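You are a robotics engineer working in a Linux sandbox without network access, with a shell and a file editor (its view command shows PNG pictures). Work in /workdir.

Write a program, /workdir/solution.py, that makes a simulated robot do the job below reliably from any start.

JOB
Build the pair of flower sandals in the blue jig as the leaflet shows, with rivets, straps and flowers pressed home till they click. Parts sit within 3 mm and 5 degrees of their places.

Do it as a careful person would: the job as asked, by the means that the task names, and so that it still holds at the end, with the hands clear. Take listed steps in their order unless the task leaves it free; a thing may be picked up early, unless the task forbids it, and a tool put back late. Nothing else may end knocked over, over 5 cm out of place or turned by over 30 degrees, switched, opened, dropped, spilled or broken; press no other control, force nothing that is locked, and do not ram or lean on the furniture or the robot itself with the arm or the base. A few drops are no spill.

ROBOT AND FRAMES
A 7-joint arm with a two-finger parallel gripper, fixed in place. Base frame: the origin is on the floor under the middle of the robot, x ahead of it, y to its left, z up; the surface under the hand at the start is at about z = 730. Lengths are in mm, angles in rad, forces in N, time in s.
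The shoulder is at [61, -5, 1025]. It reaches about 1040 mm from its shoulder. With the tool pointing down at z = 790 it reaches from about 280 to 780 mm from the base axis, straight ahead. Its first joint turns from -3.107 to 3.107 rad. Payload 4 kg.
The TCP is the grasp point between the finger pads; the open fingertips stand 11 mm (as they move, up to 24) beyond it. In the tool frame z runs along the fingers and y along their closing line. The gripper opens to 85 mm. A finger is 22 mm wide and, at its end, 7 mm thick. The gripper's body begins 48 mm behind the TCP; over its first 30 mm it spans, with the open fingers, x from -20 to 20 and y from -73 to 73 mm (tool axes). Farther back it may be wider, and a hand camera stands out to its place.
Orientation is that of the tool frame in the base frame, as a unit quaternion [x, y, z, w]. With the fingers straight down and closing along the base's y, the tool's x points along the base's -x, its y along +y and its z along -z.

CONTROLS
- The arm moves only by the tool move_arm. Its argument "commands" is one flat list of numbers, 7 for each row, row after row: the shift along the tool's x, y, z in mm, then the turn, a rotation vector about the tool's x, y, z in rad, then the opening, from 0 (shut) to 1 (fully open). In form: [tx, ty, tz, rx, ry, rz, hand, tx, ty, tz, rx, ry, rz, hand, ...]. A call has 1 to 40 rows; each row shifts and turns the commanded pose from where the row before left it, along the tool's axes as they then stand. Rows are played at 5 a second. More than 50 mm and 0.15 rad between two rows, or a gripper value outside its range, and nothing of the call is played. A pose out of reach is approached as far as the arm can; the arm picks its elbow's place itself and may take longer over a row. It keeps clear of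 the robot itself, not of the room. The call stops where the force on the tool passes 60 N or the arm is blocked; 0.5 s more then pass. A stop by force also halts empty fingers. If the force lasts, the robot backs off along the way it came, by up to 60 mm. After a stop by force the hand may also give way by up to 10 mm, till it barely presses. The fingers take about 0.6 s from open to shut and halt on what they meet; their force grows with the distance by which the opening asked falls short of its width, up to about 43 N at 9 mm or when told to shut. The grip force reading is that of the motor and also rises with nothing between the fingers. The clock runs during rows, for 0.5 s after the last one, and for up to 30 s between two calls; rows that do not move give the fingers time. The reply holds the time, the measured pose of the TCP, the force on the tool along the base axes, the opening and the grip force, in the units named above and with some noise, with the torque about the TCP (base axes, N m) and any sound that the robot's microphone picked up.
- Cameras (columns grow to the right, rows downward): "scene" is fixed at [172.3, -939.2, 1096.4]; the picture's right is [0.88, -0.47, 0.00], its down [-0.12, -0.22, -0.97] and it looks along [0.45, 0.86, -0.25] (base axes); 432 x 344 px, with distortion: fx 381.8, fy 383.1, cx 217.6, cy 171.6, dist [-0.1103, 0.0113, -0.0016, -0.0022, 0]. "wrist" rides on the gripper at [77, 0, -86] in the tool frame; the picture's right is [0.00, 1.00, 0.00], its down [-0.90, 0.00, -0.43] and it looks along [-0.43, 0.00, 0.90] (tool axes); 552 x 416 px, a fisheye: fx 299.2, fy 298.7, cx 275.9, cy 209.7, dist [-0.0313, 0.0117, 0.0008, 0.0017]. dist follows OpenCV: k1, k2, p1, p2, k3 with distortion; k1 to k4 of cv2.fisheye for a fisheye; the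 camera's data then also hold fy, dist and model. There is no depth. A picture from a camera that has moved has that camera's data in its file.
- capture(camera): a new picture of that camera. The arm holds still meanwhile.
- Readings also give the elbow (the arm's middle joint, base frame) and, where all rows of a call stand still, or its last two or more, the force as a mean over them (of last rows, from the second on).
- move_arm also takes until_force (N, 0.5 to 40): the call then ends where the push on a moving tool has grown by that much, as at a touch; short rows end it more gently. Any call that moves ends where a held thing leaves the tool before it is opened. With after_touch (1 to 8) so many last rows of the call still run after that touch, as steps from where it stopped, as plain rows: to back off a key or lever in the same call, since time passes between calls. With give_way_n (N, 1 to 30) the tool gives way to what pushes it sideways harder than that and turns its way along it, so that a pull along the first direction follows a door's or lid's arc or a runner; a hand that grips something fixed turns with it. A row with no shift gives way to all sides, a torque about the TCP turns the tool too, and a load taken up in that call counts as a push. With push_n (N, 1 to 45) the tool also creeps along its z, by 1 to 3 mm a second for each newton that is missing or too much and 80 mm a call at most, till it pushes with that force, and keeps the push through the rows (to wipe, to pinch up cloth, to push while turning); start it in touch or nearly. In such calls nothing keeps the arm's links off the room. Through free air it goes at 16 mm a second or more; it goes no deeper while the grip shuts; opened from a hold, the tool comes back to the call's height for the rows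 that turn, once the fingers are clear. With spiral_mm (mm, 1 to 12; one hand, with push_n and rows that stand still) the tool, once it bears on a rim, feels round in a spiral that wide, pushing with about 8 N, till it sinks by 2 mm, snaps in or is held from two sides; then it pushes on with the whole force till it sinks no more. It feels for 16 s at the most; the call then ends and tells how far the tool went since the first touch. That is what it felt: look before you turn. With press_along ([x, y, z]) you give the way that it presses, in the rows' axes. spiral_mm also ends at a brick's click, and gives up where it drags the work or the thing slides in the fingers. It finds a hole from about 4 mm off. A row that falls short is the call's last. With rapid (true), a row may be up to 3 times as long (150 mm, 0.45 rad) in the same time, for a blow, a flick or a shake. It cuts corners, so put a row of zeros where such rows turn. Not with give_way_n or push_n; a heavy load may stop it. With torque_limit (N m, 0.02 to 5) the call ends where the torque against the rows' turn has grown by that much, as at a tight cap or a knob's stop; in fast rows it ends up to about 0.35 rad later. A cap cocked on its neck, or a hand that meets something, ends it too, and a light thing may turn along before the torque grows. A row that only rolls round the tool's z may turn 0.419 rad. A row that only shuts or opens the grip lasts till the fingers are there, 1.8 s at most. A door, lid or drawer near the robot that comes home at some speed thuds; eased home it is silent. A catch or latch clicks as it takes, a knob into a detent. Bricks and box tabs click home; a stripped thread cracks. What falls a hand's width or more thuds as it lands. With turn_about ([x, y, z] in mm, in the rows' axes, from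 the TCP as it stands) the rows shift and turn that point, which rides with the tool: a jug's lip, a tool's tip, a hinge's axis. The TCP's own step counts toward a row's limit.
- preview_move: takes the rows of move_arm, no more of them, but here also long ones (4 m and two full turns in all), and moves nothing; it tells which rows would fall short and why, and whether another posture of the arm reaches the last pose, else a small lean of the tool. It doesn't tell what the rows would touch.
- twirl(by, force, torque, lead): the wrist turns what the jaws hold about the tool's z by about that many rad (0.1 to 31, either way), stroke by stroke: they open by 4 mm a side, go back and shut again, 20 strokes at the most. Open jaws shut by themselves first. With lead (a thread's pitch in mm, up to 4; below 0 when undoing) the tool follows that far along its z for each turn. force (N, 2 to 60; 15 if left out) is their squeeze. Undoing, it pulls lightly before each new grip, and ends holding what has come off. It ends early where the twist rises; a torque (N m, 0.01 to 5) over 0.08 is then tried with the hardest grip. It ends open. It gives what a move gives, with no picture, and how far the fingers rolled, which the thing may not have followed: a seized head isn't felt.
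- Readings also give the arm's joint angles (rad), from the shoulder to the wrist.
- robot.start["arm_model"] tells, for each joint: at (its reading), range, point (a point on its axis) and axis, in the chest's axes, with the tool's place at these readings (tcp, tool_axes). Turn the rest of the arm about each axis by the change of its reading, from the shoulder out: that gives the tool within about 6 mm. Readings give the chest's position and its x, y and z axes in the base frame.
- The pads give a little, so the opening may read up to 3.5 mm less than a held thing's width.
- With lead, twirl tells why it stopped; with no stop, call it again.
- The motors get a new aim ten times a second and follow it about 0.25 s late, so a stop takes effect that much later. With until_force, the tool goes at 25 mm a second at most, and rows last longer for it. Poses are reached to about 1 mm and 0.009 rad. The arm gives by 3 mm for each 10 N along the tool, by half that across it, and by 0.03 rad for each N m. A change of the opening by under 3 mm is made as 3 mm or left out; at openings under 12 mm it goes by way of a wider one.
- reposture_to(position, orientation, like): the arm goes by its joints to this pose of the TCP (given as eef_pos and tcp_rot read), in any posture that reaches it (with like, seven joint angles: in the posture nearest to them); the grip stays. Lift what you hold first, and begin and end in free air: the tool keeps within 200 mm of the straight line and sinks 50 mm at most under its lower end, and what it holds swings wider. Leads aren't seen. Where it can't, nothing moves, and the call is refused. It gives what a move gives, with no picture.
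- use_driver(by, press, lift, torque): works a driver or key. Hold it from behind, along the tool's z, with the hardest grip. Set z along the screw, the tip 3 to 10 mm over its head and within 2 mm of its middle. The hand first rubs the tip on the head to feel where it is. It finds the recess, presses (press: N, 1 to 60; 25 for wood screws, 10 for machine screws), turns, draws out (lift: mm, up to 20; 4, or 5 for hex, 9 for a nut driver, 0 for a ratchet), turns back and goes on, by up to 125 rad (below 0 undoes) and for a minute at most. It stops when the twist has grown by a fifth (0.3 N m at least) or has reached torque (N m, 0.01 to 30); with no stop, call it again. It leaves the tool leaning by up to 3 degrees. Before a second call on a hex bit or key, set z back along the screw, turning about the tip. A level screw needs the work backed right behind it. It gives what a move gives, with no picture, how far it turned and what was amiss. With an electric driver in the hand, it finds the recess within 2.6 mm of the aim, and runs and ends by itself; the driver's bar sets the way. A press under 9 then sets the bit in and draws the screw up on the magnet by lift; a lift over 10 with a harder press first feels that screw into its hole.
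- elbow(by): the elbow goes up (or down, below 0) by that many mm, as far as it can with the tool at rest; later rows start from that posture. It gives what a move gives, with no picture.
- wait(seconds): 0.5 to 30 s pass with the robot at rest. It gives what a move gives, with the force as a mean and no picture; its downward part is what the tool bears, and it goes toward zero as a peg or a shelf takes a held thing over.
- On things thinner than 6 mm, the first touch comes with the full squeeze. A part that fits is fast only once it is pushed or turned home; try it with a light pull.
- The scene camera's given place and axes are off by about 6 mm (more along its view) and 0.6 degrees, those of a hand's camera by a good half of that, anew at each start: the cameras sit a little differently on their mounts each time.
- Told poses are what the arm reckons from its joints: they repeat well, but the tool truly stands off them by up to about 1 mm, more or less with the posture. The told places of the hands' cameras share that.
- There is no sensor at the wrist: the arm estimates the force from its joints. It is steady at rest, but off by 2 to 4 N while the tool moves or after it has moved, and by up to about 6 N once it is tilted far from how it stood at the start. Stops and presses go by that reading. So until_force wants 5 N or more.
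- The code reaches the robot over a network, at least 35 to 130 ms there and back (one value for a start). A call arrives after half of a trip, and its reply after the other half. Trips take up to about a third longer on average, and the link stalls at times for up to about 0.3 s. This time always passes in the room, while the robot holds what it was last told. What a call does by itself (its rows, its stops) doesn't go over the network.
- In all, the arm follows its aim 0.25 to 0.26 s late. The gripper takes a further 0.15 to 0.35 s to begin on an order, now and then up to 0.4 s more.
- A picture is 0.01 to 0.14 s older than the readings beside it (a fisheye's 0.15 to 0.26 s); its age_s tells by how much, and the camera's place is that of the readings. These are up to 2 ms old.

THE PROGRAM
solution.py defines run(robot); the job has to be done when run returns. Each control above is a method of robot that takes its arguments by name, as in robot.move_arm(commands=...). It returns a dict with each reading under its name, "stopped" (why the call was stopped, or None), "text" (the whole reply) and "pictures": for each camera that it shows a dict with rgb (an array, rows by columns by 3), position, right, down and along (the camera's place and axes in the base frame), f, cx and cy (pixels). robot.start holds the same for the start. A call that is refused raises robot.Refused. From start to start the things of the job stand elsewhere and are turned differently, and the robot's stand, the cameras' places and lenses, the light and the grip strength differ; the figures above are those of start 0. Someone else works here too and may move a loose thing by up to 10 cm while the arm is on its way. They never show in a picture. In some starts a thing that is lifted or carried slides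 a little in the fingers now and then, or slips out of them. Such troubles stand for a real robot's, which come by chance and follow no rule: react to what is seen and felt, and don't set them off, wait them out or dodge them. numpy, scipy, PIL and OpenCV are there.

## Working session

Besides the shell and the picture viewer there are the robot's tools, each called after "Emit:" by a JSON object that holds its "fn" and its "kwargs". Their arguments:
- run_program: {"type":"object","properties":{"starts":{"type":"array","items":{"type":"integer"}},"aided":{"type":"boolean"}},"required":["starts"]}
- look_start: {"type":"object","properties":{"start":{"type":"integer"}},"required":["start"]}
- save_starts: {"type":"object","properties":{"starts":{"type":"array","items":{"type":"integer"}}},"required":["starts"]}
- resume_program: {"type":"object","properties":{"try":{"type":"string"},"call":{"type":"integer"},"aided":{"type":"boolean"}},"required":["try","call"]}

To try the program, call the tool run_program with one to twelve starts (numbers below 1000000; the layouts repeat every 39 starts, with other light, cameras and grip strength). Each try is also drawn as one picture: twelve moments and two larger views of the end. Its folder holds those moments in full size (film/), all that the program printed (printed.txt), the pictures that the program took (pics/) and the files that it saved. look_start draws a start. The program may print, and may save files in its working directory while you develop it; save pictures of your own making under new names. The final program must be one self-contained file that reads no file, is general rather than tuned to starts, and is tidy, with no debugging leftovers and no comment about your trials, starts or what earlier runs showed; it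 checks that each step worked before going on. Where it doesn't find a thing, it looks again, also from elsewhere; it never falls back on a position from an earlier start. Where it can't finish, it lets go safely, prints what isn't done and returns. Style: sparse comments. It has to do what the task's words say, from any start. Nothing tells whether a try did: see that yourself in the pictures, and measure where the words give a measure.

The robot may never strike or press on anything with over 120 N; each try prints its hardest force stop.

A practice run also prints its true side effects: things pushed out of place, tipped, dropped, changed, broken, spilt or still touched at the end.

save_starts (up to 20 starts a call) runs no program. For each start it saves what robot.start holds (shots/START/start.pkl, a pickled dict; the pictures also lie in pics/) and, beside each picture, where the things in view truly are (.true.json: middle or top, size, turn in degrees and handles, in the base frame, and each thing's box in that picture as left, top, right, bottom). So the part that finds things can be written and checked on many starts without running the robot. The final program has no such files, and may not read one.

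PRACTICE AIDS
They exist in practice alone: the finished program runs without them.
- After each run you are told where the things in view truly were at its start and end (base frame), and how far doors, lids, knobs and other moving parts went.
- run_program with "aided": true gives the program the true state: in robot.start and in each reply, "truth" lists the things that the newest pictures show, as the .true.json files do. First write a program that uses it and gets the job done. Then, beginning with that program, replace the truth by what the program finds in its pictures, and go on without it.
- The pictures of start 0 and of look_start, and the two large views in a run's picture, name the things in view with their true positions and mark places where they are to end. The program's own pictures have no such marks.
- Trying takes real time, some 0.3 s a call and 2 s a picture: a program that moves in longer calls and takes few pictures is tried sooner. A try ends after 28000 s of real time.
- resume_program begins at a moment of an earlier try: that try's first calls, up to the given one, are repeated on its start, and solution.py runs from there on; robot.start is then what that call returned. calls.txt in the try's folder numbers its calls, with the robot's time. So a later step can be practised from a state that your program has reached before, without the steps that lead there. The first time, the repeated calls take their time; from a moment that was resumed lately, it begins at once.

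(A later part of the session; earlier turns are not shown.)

```bash
cd /workdir && cat src/k_job* && cat src/d_fit*
```

```text
# ---------------------------------------------------------------- the job

class GiveUp(Exception):
    pass


@dataclasses.dataclass
class Step:
    """One part to fit: its seat is given from the part below it, or from the jig if there is none."""
    name: str
    side: int
    below: str
    seat: tuple

    @property
    def key(self):
        return (self.name, self.side if (self.name, self.side) in MESHES else 0)

    def __str__(self):
        return f"{'left' if self.side > 0 else 'right'} {self.name}"


def leaflet():
    """The steps in their order."""
    seats = [('outsole', None, (*POCKET, 0)), ('midsole', 'outsole', (0, 0, LAYER)), ('footbed', 'midsole', (0, 0, LAYER)),
             ('cushion', 'footbed', (-POST, 0, LAYER)), ('rivet', 'footbed', (-POST, 0, LAYER + 4)),
             ('rivet', 'footbed', (POST, 0, LAYER)), *((name, 'footbed', (*slot[:2], 0)) for name, slot in SLOTS.items()),
             ('flower', 'toe strap', (0, 0, 33.4))]
    return [Step(name, side, below, (x, side * y, z)) for name, below, (x, y, z) in seats for side in (1, -1)]


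def levelled(T, z):
    return shift(T[0, 3], T[1, 3], z) @ turn(EZ, heading(T[:3, 0]))


def likeliest(stops, sunk):
    """How far aside a hole most likely is, from the offsets and heights at which a part stopped over it."""
    xy = np.array(list(itertools.product(np.linspace(-2.6, 2.6, 27), repeat=2)))
    belief = np.exp(-0.5 * np.sum((xy / (1.0, 0.8)) ** 2, 1))
    for *offset, height in stops:
        near = np.exp(-0.5 * np.sum((xy - offset) ** 2, 1) / 0.5 ** 2)
        belief *= near if height < sunk else 1 - 0.85 * near
    return xy[belief.argmax()]


class Job:
    def __init__(self, robot):
        self.arm = Pilot(robot)
        self.table = None
        self.built = {}

    # ---- looking

    def set_table(self, jig):
        self.table = self.arm.table = Table(jig)

    def find_work(self):
        """Finds the jig, feels its height and calibrates the camera on it."""
        arm = self.arm
        for x, y in ((640, 100), (580, -100), (580, 300), (700, 50), (520, 100)):
            self.set_table(shift(x - 70, y, JIG_TOP))
            arm.asked = arm.OPEN
            seen = find_jig(arm.view((x, y, JIG_TOP - 8), 380), (x - 260, y - 400), (x + 280, y + 400), 3, (0, -6, 6))
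            if seen:
                self.set_table(levelled(seen.pose, JIG_TOP))
                place = self.table.origin
                views = [arm.view(place, *way) for way in ((230, 85, 5), (170, 0, -4), (230, -85, 5), (230, 0, 40), (270, 0, 12))]
                top = self.feel_jig()
                jig = None if top is None else calibrate(arm.lens, views, levelled(seen.pose, top))
                if jig is not None:
                    return self.set_table(jig)
        raise GiveUp('the jig was not found')

    def feel_jig(self):
        arm = self.arm
        for x, side in ((-20, 1), (-20, -1), (20, 1)):
            p = apply(self.table.jig, (x, side * POCKET[1], 0))
            T = hand_pose(p + fingertip(0) * EZ, heading(p - arm.kin.shoulder))
            arm.asked = 0
            arm.travel(shift(z=22) @ T)
            touched = arm.lower(shift(z=-12) @ T, 2) > 2.5
            top = arm.tip[2]
            arm.rise(40)
            if touched and abs(top - p[2]) < 4 + 4 * (x > 0):
                return top
        return None

    def survey(self, wanted=None, distance=290, pitch=12):
        arm, origin = self.arm, self.table.origin
        arm.asked = arm.OPEN
        views = [arm.view(origin + (x, y, -8), distance, 0, pitch) for x, y in (
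            (20, 130), (20, 390), (-170, 390), (-170, 130), (-170, -130), (-170, -390), (20, -390), (20, -130))]
        take_stock(self.table, views, origin[:2] - 999, origin[:2] + 999, wanted)

    def search(self, place, wanted, distance=250, radius=130, likely=None):
        """Takes stock around the place; the likely part is tried first."""
        arm, table = self.arm, self.table
        arm.asked = arm.OPEN
        place = np.r_[place[:2], table.board + 8]
        side = cross(EZ, unit(place - arm.kin.shoulder)) * radius * 0.4
        views = [arm.view(place + offset, distance, 0, pitch) for offset, pitch in ((side, 5), (0, 32), (-side, 5))]
        seen = refit(table, likely, views) if likely else None
        if seen and seen.score > 0.6:
            table.loose.insert(0, seen)
        take_stock(table, views, place[:2] - radius, place[:2] + radius, wanted)
        return views

    def renew(self, part, views):
        """Brings the part's pose up to date from close views."""
        seen = refit(self.table, part, views)
        if seen is None:
            self.table.loose.remove(part)
            self.table.mistakes.append(part)
            raise Trouble('the part is not where it was', part.centre)
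        part.pose = seen.pose

    def measure_held(self, view):
        """Brings the held part's pose up to date. Soles swivel in the grip, and anything may slide; False if unclear."""
        part = self.arm.held
        if part.kind.squash:
            part.close_up = CLOSE_UPS[part.key].narrowed(min((view.opening + 0.8) / self.arm.free_width, 1))
        P = apply(part.pose, part.mesh.surface)
        pinched = P[np.argsort(np.maximum(np.abs(P[:, 0]) - 11, P[:, 2] - fingertip(view.opening)))[:200]].mean(0)
        lever = np.eye(6)
        lever[:3, 3:] = np.cross(part.pose[:3, 3] - pinched, np.eye(3))

        def best_fit(starts, spread, sigmas):
            return max((Fit(part.close_up, nudge(part.pose, lever @ (x, 0, z, 0, ry, rz)), [view], lever * np.square(spread) @ lever.T,
                            sigmas, riding=True) for x, z, ry, rz in starts), key=lambda fit: fit.score)

        fine, coarse = (3, 2, 1.5, 1.2, 1, 1), (6, 4, 3, 2, 1.5, 1.2, 1, 1)
        if part.key[1]:
            fit = best_fit(itertools.product([0], [0], (0, -0.06), (-0.04, 0.04)), [2, 0.7, 0.1, 0.02, 0.08, 0.07], coarse)
        else:
            fit = best_fit([(0, 0, 0, 0)], [0.4, 0.6, 0.25, 0.015, 0.015, 0.04], fine)
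        if part.mesh.radius > 20 and fit.score < 0.72:
            slides = [(0, 0, 0, 0), (0, 4, 0, 0), (0, -4, 0, 0), (5, 0, 0, 0), (-5, 0, 0, 0), (0, 0, 0.2, 0), (0, 0, -0.2, 0)]
            slid = best_fit(slides, [4, 1, 4, 0.03, 0.2, 0.06], coarse)
            fit = slid if slid.score > fit.score + 0.09 else fit
        if fit.score > 0.4:
            part.pose = fit.pose
        return fit.score > 0.45 or not part.key[1]

    def measure_work(self, view, step):
        """Brings the jig and the part below the step's seat up to date."""
        arm, table = self.arm, self.table
        held = [(arm.held.mesh, view.tool @ arm.held.pose)] if arm.held else []
        fit = Fit(JIG, table.jig, [view], [2, 2, 0.6, 0.004, 0.004, 0.02], (5, 3, 2, 1.5, 1.2, 1), screens=held + table.screens(table.jig[:3, 3]))
        if fit.score < 0.4:
            return False
        table.move_jig(levelled(fit.pose, (fit.pose[2, 3] + table.origin[2]) / 2))
        below = self.built.get((step.below, step.side))
        if below:
            fit = Fit(below.close_up, below.pose, [view], [0.5, 0.5, 0.3, 0.003, 0.003, 0.008], (2, 1.5, 1.2, 1),
                      screens=held + table.screens(below.centre, below))
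            if fit.score > 0.45 and fit.share > 0.3:
                below.pose = levelled(fit.pose, below.pose[2, 3])
        return True

    def refind_jig(self):
        jig = self.table.jig
        for yaw in (0, 60, -60):
            view = self.arm.view(jig[:3, 3], 300, yaw, 0)
            seen = find_jig(view, jig[:2, 3] - 230, jig[:2, 3] + 230, 3, heading(jig[:3, 0]) + np.arange(-30, 31, 5))
            if seen:
                return self.table.move_jig(levelled(seen.pose, self.table.origin[2]))

    def seat(self, step):
        below = self.built.get((step.below, step.side))
        return (below.pose if below else self.table.jig) @ shift(*step.seat)

    # ---- handling

    def pick(self, part, move, planner):
        """Looks from two sides and takes the part. False if the grasp has to be planned anew."""
        arm = self.arm
        arm.asked = min(move.width + 2 * move.gap + 6 * move.rough, arm.OPEN)
        tool = part.pose @ move.grasp
        above = arm.raised([shift(z=30) @ tool], 14)[0]
        aside = arm.raised([above @ shift(x, y) for x, y in ((-55, 0), (-25, 45), (-25, -45), (15, 50), (15, -50), (0, 0))], 16)
        cost = arm.kin.postures(aside)[1] + 0.3 * np.arange(len(aside)) + (aside[:, 2, 3] - above[2, 3]) / 15
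        views = []
        for T in (aside[cost.argmin()], above):
            arm.travel(T, tool)
            views.append(arm.look())
        self.renew(part, views)
        planned, tool = tool, part.pose @ move.grasp
        clear = planner.room.hand(tool[None], move.width, move.gap)[0]
        if clear < -1.2 or apart(planned, tool)[1] > 8 or arm.kin.follow(tool, arm.joints, 0.05) is None:
            return False
        arm.run([shift(z=above[2, 3] - planned[2, 3]) @ tool])
        height = arm.lower(tool, force=6 if tool[2, 2] < -0.9 else 8)
        if height > 3:
            raise Trouble('the fingers met something', part.centre)
        if arm.reading['stopped']:
            arm.rise(0.6)
        arm.take(part, move)
        arm.rise(14, 7)
        arm.check_hold()
        return True

    def put_aside(self, move):
        """Sets the held part down on the board."""
        arm = self.arm
        tool = move.target @ inv(arm.held.pose)
        arm.travel(shift(z=14) @ tool, tool)
        if not move.rough and self.measure_held(arm.look()):
            better = move.target @ inv(arm.held.pose)
            if Room(self.table).hand(better[None], arm.opening, TIGHT_GAP)[0] > -3 and arm.kin.follow(better, arm.joints) is not None:
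                tool = better
                arm.run([shift(z=10) @ tool])
        arm.lower(shift(z=-8) @ tool, 3, 6 if tool[2, 2] < -0.9 else 8)
        part = arm.release(move.gap + 1)
        part.pose = part.turned(part.to_rest())
        part.pose = shift(*part.centre[:2], self.table.board) @ grounded(part.mesh, part.pose)
        self.table.loose.insert(0, part)

    def put_back(self):
        """Sets the held part down, as it can't be fitted in this hold."""
        arm = self.arm
        planner = Planner(arm.kin, self.table, Part(arm.held.key, arm.tool @ arm.held.pose))
        move = planner.set_aside([(0, inv(arm.held.pose), arm.opening)])
        if move is None:
            raise GiveUp('there is no room to set a part down')
        self.put_aside(move)

    def insert(self, step, move):
        """Brings the held part onto its seat, feeling for the hole from try to try; tells whether it went in."""
        arm, part = self.arm, self.arm.held
        kind, spin = part.kind, inv(self.seat(step)) @ move.target
        spin[:3, 3] = 0
        halfway, stops = (kind.entry + kind.short) / 2, []
        sunk = halfway - 0.25
        for _ in range(14 if part.mesh.radius < 20 else 6):
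            tool = self.seat(step) @ spin @ inv(part.pose)
            arm.travel(shift(z=kind.entry + 8) @ tool, tool)
            view = arm.look()
            if not self.measure_held(view):
                return False
            if not self.measure_work(view, step):
                self.refind_jig()
                continue
            tool = self.seat(step) @ spin @ inv(part.pose)
            if (Room(self.table).hand((shift(z=kind.short) @ tool)[None], arm.free_width, TIGHT_GAP)[0] < -1.2
                    or arm.kin.follow(tool, arm.joints, 0.05) is None):
                return False
            arm.settle(shift(*likeliest(stops, sunk), kind.entry + 2.5) @ tool)
            end = -4 if kind.clicks else kind.short - 0.5
            height = arm.lower(shift(z=end - kind.entry - 2.5) @ arm.aim, 2) + end
            if kind.short + 2 < height < 0.7 * kind.entry:
                height = arm.lower(shift(z=-4 - height) @ arm.aim, 2, 11) - 4
            if height < sunk:
                return True
            stops.append((*(arm.tool - tool)[:2, 3], height))
            sunk = max(sunk, min(height - 1.2, halfway + 0.3))
            arm.rise(8)
        return False

    def inspect(self, step, part):
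        """Looks at the part over its seat and notes its pose. False if it isn't made out."""
        view = self.arm.look()
        self.measure_work(view, step)
        screens = self.table.screens(part.centre, part)
        fit = max((Fit(part.close_up, shift(z=z) @ part.pose, [view], [2, 2, 1.5, 0.04, 0.04, 0.04], (4, 3, 2, 1.5, 1.2, 1), screens=screens)
                   for z in ((-2, 3) if part.key[1] else (0,))), key=lambda fit: fit.score)
        if fit.score > 0.5:
            part.pose = fit.pose
        return fit.score > 0.5

    def press(self, part, seat, force):
        """Presses the part down; False if the fingers didn't meet it."""
        arm, kind = self.arm, part.kind
        level, opening = kind.press
        high = max(part.misfit(seat)[1], 0)
        hover = high + (24 if kind.clasped else 6)
        ways = np.array(list(itertools.product(range(0, 360, 180 if kind.clasped else 30), (0, 5, -5, 10, -10, 16, -16))))
        tools = np.array([seat @ hand_pose(level * EZ, *way) @ shift(z=-fingertip(opening)) for way in ways])
        cost = (arm.kin.postures(shift(z=-25) @ tools)[1] + arm.kin.postures(shift(z=hover + 12) @ tools)[1] + np.abs(ways[:, 1]) / 4
                + (1 - tools[:, :3, 0] @ arm.tool[:3, 0]) * 2 + 99 * (Room(self.table, part).hand(tools, opening, 0) < 1.5))
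        tool = tools[cost.argmin()]
        arm.grip(opening)
        arm.travel(shift(z=hover + 3) @ tool, tool)
        arm.settle(shift(z=hover) @ tool, 0.6, 2)
        idle = arm.force
        if kind.clasped:
            met = arm.lower(shift(z=high - hover) @ arm.aim) < 2 and abs(arm.grip(0) - kind.width) < 3
        else:
            met = -2.5 < arm.lower(shift(z=-7 - hover) @ arm.aim, 2.5) - 7 < high + 3.5
        if met:
            arm.push(force, idle, tool[2, 3] - 7)
        if kind.clasped:
            arm.grip(opening)
        arm.run([shift(z=hover + 19) @ tool], 15)
        return met

    def press_home(self, step, part):
        """Checks the part that was let go over its seat, and presses it home as needed."""
        arm, clicks = self.arm, part.kind.clicks
        self.table.fitted.append(part)
        home, met = False, True
        for force in (47, 52, 54, None) if clicks else (12, 18, 24, 24, None):
            seen = self.inspect(step, part)
            seat = self.seat(step)
            if not (part.is_over(seat) if seen else clicks and met):
                break
            _, high, tilted, _ = part.misfit(seat)
            down = high < 1.6 and tilted < 3.5
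            home = arm.snaps > 0 or (down and not force) if clicks else down
            if force and not home:
                met = self.press(part, seat, force)
                home = clicks and met and arm.snaps > 0
            if home:
                break
            arm.grip(50)
        if not home:
            self.table.fitted.remove(part)
            raise Trouble('the part did not go home', part.centre, part)
        part.pose = levelled(part.pose, seat[2, 3]) if part.key[1] else seat
        self.built[step.name, step.side] = part

    def drag(self, part, tool, way):
        arm = self.arm
        arm.asked = 0
        arm.travel(shift(z=18) @ tool, tool)
        arm.settle(shift(z=12) @ tool, 0.6, 2)
        if arm.lower(shift(z=-19) @ arm.aim, 2.5, 7) > 1.5:
            arm.run([arm.aim] * 3 + [shift(*way) @ arm.aim], 6, push_n=10, press_along=(-arm.aim[2, :3]).tolist())
        arm.rise(35)
        self.table.loose.remove(part)
        self.search(part.centre + 0.8 * way, part.key)

    def try_step(self, step, shunned):
        """One try at a step, or one move toward it. True once the part is fitted."""
        arm, table = self.arm, self.table
        for distance, pitch in ((290, 12), (240, 25), (340, 0)):
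            if not any(p.key == step.key for p in table.loose):
                self.survey(step.key, distance, pitch)
        parts = [p for p in table.loose if p.key == step.key]
        if not parts:
            raise GiveUp(f'no {step.name} was found')
        for part in parts:
            planner = Planner(arm.kin, table, part, shunned)
            move = planner.plan(self.seat(step))
            if move:
                break
        else:
            part = parts[0]
            if not part.inspected:
                part.inspected = True
                views = self.search(part.centre, step.key, 200, 90)
                if part in table.loose:
                    self.renew(part, views)
                return False
            planner = Planner(arm.kin, table, part, shunned)
            move = planner.set_aside(planner.holds())
            pull = planner.drag() if apply(part.pose, part.mesh.V)[:, 2].min() < table.board + 6 else None
            if pull and (move is None or (bool(part.key[1]) + len(shunned)) % 2):
                self.drag(part, *pull)
                return False
            if move is None:
                raise GiveUp(f'the {step.name} is out of reach')
        shunned.append(move.grasp)
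        if not self.pick(part, move, planner):
            return False
        if not move.final:
            self.put_aside(move)
            shunned.pop()
            return False
        arm.snaps = 0
        if not self.insert(step, move):
            self.put_back()
            return False
        self.press_home(step, arm.release())
        return True

    def recover(self, step, trouble):
        """Finds the part again. True if it turns out to be fitted."""
        arm, table = self.arm, self.table
        if arm.held:
            self.put_back()
            return False
        arm.grip(min(arm.opening + 8, arm.OPEN))
        arm.rise(40)
        self.search(trouble.place, step.key, likely=trouble.part)
        for part in table.loose:
            if part.key == step.key and part.is_over(self.seat(step)) and not (trouble.part and trouble.part.inspected):
                part.inspected = True
                table.loose.remove(part)
                self.press_home(step, part)
                return True
        return False

    def do(self, step):
        seat = self.seat(step)[:3, 3]
        self.table.loose.sort(key=lambda p: np.linalg.norm(p.centre - seat))
        shunned, trouble = [], None
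        for _ in range(24):
            try:
                if trouble and self.recover(step, trouble):
                    return
                trouble = None
                if self.try_step(step, shunned):
                    return
            except Trouble as new:
                trouble = new
        raise GiveUp(f'the {step} could not be fitted')

    def stand_clear(self):
        arm = self.arm
        if arm.held:
            arm.run([shift(z=self.table.bench - arm.tip[2]) @ arm.aim], 5, until_force=6)
            arm.release()
        arm.rise(60)
        with contextlib.suppress(Trouble):
            arm.travel(hand_pose(self.table.origin + (-140, 0, 190), 0))


def run(robot):
    job, steps = Job(robot), leaflet()
    try:
        job.find_work()
        job.survey()
        while steps:
            job.do(steps[0])
            steps.pop(0)
    except (GiveUp, Trouble) as why:
        print(f"Stopped: {why}. Not done: {', '.join(map(str, steps))}.")
    job.stand_clear()
# ---------------------------------------------------------------- fitting edges

class Sight:
    """The edge points of a posed mesh that one view shows."""

    def __init__(self, view, mesh, T, screens=()):
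        eye = apply(inv(T), view.eye)
        index, f1, f2 = mesh.edges_from(eye)
        P = apply(T, mesh.P[index])
        level = view.level(P)
        keep = view.shows(view.project(P), level)
        for other, U in screens:
            keep &= ~other.hides(apply(inv(U), view.eye), apply(inv(U), P))
        self.share = mesh.weight[index][keep].sum() / max(mesh.weight[index].sum(), 1e-6)
        self.view, self.mesh, self.index, self.level = view, mesh, index[keep], level[keep, None]
        self.lit = mesh.brighter_side(index, f1, f2, T[2, :3])[keep, None]
        self.tinted = np.where((f1 * f2 < 0)[keep, None], np.sign(f1)[keep, None], self.lit)
        ray = unit(eye - mesh.P[self.index])
        self.weight = mesh.weight[self.index] * np.linalg.norm(cross(ray, mesh.tangent[self.index]), axis=1)

    def _lay(self, T):
        """Places, pixels, pixel normals (away from the first face) and their gradients."""
        P = apply(T, self.mesh.P[self.index])
        uv = self.view.project(P[None] + 0.1 * np.vstack([np.zeros(3), np.eye(3)])[:, None])
        J = (uv[1:] - uv[0]) / 0.1
        t = unit(np.einsum('knc,nk->nc', J, self.mesh.tangent[self.index] @ T[:3, :3].T))
        n = np.c_[-t[:, 1], t[:, 0]]
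        return P, uv[0], n, np.einsum('knc,nc->nk', J, n)

    def _profile(self, uv, n, reach):
        """Edge strength (0 to 1) and raw slope across each point, every half pixel."""
        steps = np.arange(-2 * reach - 2, 2 * reach + 3) / 2
        spots = uv[:, None] + steps[None, :, None] * n[:, None]
        side = 0.8 * np.c_[n[:, 1], -n[:, 0]][:, None]
        colour = (self.view.sample(spots + side) + self.view.sample(spots - side)) / 2
        change = colour[:, 4:] - colour[:, :-4]
        slope = np.linalg.norm(change, axis=2)
        level = np.linalg.norm(colour[:, 4:] + colour[:, :-4], axis=2) / 2
        contrast = slope / (0.1 * np.minimum(level, 220) + 7)
        white = np.maximum(colour[:, 4:, 2], colour[:, :-4, 2]) > 190
        wrong_way = ((change[..., 0] + change[..., 2]) * self.lit > 0) & ~white
        strength = contrast ** 2 / (1 + contrast ** 2) * np.where(wrong_way, 0.3, 1)
        if self.mesh.tint is not None:
            hue = np.log(colour + 15) @ self.mesh.tint
            fade = np.maximum((hue[:, :-4] - hue[:, 4:]) * self.tinted / 0.1, 0)
            strength = np.maximum(strength, fade ** 2 / (1 + fade ** 2))
        return strength * self.view.shows(spots[:, 2:-2], self.level), slope, steps[2:-2]

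    def measure(self, T, sigma):
        P, uv, n, grad = self._lay(T)
        strength, slope, steps = self._profile(uv, n, int(np.ceil(2.5 * sigma + 1)))
        a, b, c = slope[:, :-2], slope[:, 1:-1], slope[:, 2:]
        offset = steps[1:-1] + 0.25 * np.clip((a - c) / np.minimum(a - 2 * b + c, -1e-6), -1, 1)
        merit = strength[:, 1:-1] * ((b >= a) & (b > c)) * np.exp(-0.5 * (offset / sigma) ** 2)
        best = merit.argmax(1)
        rows = np.arange(len(best))
        return P, grad, offset[rows, best], merit[rows, best]


class Fit:
    """Refines the pose T of a mesh against views; spread is how far it may lie from T (mm, rad).

    A riding pose is in the tool's frame. The score is the share of the expected outline that is there."""

    def __init__(self, mesh, T, views, spread, sigmas=(4, 3, 2, 1.5, 1.2, 1), prior=None, screens=(), riding=False):
        prior = T if prior is None else prior
        stiff = np.diag(1 / np.asarray(spread, float) ** 2) if np.ndim(spread) == 1 else np.linalg.inv(spread)
        frames = [v.tool if riding else np.eye(4) for v in views]
        sights, self.info = [], np.zeros((6, 6))
        for k, sigma in enumerate(sigmas):
            if k % 2 == 0:
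                sights = [(Sight(v, mesh, F @ T, screens), F) for v, F in zip(views, frames)]
                sights = [(s, F) for s, F in sights if len(s.index) > 3]
            for _ in range(2):
                self.info, pull = np.zeros((6, 6)), stiff @ gap(T, prior)
                for sight, F in sights:
                    P, grad, offset, merit = sight.measure(F @ T, sigma)
                    grad, P = grad @ F[:3, :3], apply(inv(F), P)
                    J = np.c_[grad, cross(P - T[:3, 3], grad)]
                    w = merit * sight.weight / sigma ** 2
                    self.info += J.T @ (J * w[:, None])
                    pull += J.T @ (w * offset)
                T = nudge(T, np.linalg.solve(self.info + stiff, pull))
        total = sum(s.weight.sum() for s, _ in sights) + 1e-6
        self.pose = T
        self.score = sum(s.measure(F @ T, 1.2)[3] @ s.weight for s, F in sights) / total
        self.share = max([s.share for s, _ in sights], default=0)
        self.length = total * mesh.spacing / max(sum(s.share for s, _ in sights), 0.3)


# ---------------------------------------------------------------- searching

class Template:
    """The edges that a mesh resting as given shows from above, with the direction in which they brighten."""

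    def __init__(self, mesh, rest, symmetry=360, count=70):
        self.mesh, self.rest = mesh, rest
        index, f1, f2 = mesh.edges_from(apply(inv(self.rest), (0, 0, 400)))
        lit = mesh.brighter_side(index, f1, f2, rest[2, :3])
        tangent = mesh.tangent[index] @ rest[:3, :3].T
        weight = mesh.weight[index] * np.hypot(tangent[:, 0], tangent[:, 1]) * np.abs(lit)
        total = np.cumsum(weight)
        count = min(count, int(total[-1]))
        pick = np.searchsorted(total, (np.arange(count) + 0.5) * total[-1] / count)
        self.points = apply(self.rest, mesh.P[index[pick]])
        self.angles = np.arctan2(tangent[pick, 1], tangent[pick, 0]) + lit[pick] * np.pi / 2
        self.yaws = np.linspace(0, symmetry, int(np.ceil(np.radians(symmetry) * mesh.radius / 5)), endpoint=False)


class Relief:
    """Edge strength by direction on level planes, averaged over views: the planes that things reach stay sharp."""
    BINS, STEP = 16, 4.0

    def __init__(self, views, low, high, cell=2.0):
        self.views, self.low, self.cell = views, np.asarray(low, float), cell
        x, y = (np.arange(a, b, cell) for a, b in zip(low, high))
        self.xy = np.stack(np.meshgrid(x, y, indexing='ij'), -1)
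        self.layers = {}

    def layer(self, z):
        k = int(round(z / self.STEP))
        if k not in self.layers:
            P = np.dstack([self.xy, np.full(self.xy.shape[:2], k * self.STEP)])
            total, weights = np.zeros((self.BINS, *P.shape[:2]), np.float32), np.zeros(P.shape[:2], np.float32)
            for view in self.views:
                uv, ray = view.project(P), view.eye - P
                far = np.linalg.norm(ray, axis=2)
                weight = ndimage.minimum_filter(view.shows(uv), 3) * (np.maximum(ray[..., 2], 0) / far) ** 4 * (200 / far) ** 2
                if weight.any():
                    box = ndimage.find_objects((weight > 0).astype(np.uint8))[0]
                    sharp = view.focal[0] / np.min(far) * self.cell
                    total[(slice(None), *box)] += self._responses(view, uv[box], sharp) * weight[box].astype(np.float32)
                    weights += weight
            self.layers[k] = (total / (weights + 0.02) * 255).astype(np.uint8)
        return self.layers[k]

    def _responses(self, view, uv, pixels):
        red = cv2.GaussianBlur(np.ascontiguousarray(view.rgb[..., 0]), (0, 0), 0.25 * pixels)
        level = np.log(cv2.remap(red, uv.astype(np.float32), None, cv2.INTER_LINEAR) + 25)
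        gx, gy = cv2.Sobel(level, -1, 0, 1) / 4, cv2.Sobel(level, -1, 1, 0) / 4
        square = gx * gx + gy * gy + 1e-9
        strength, size = square / (square + 0.15 ** 2), np.sqrt(square)
        out = []
        for angle in np.arange(self.BINS) * 2 * np.pi / self.BINS:
            along = np.maximum((gx * float(np.cos(angle)) + gy * float(np.sin(angle))) / size, 0) ** 2
            response = strength * along * along
            out.append(cv2.addWeighted(cv2.dilate(response, np.ones((3, 3))), 0.6, response, 0.4, 0))
        return np.array(out)

    def _scan(self, template, floor, box, yaws):
        """The best match of the template at each cell of the box, and the yaw that gives it."""
        start, stop = np.array([(b.start, b.stop) for b in box]).T
        best, turned = 0, np.zeros(stop - start, np.float32)
        for yaw in yaws:
            P = apply(turn(EZ, yaw), template.points)
            bins = np.round((template.angles + np.radians(yaw)) * self.BINS / (2 * np.pi)).astype(int) % self.BINS
            steps = np.round(P[:, :2] / self.cell).astype(int)
            total = np.zeros(stop - start, np.uint16)
            for (i, j), (k, m), z, b in zip((start + steps).tolist(), (stop + steps).tolist(), P[:, 2], bins):
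                source = self.layer(floor + z)[b, max(i, 0):max(k, 0), max(j, 0):max(m, 0)]
                i, j = max(-i, 0), max(-j, 0)
                total[i:i + source.shape[0], j:j + source.shape[1]] += source
            turned[total > best] = yaw
            best = np.maximum(best, total)
        return best / (255 * len(template.points)), turned

    def matches(self, template, floor, allowed, least, most, yaws=None):
        """The best separate matches among the allowed cells, as (strength, pose)."""
        if not allowed.any():
            return []
        box = ndimage.find_objects(allowed.astype(np.uint8))[0]
        strength, turned = self._scan(template, floor, box, template.yaws if yaws is None else yaws)
        strength *= allowed[box]
        size = int(0.6 * template.mesh.radius / self.cell) * 2 + 1
        peaks = np.argwhere((strength >= ndimage.maximum_filter(strength, size)) & (strength > least))
        peaks = sorted(map(tuple, peaks), key=lambda p: -strength[p])[:most]
        return [(strength[p], shift(*self.xy[box][p], floor) @ turn(EZ, turned[p]) @ template.rest) for p in peaks]
```

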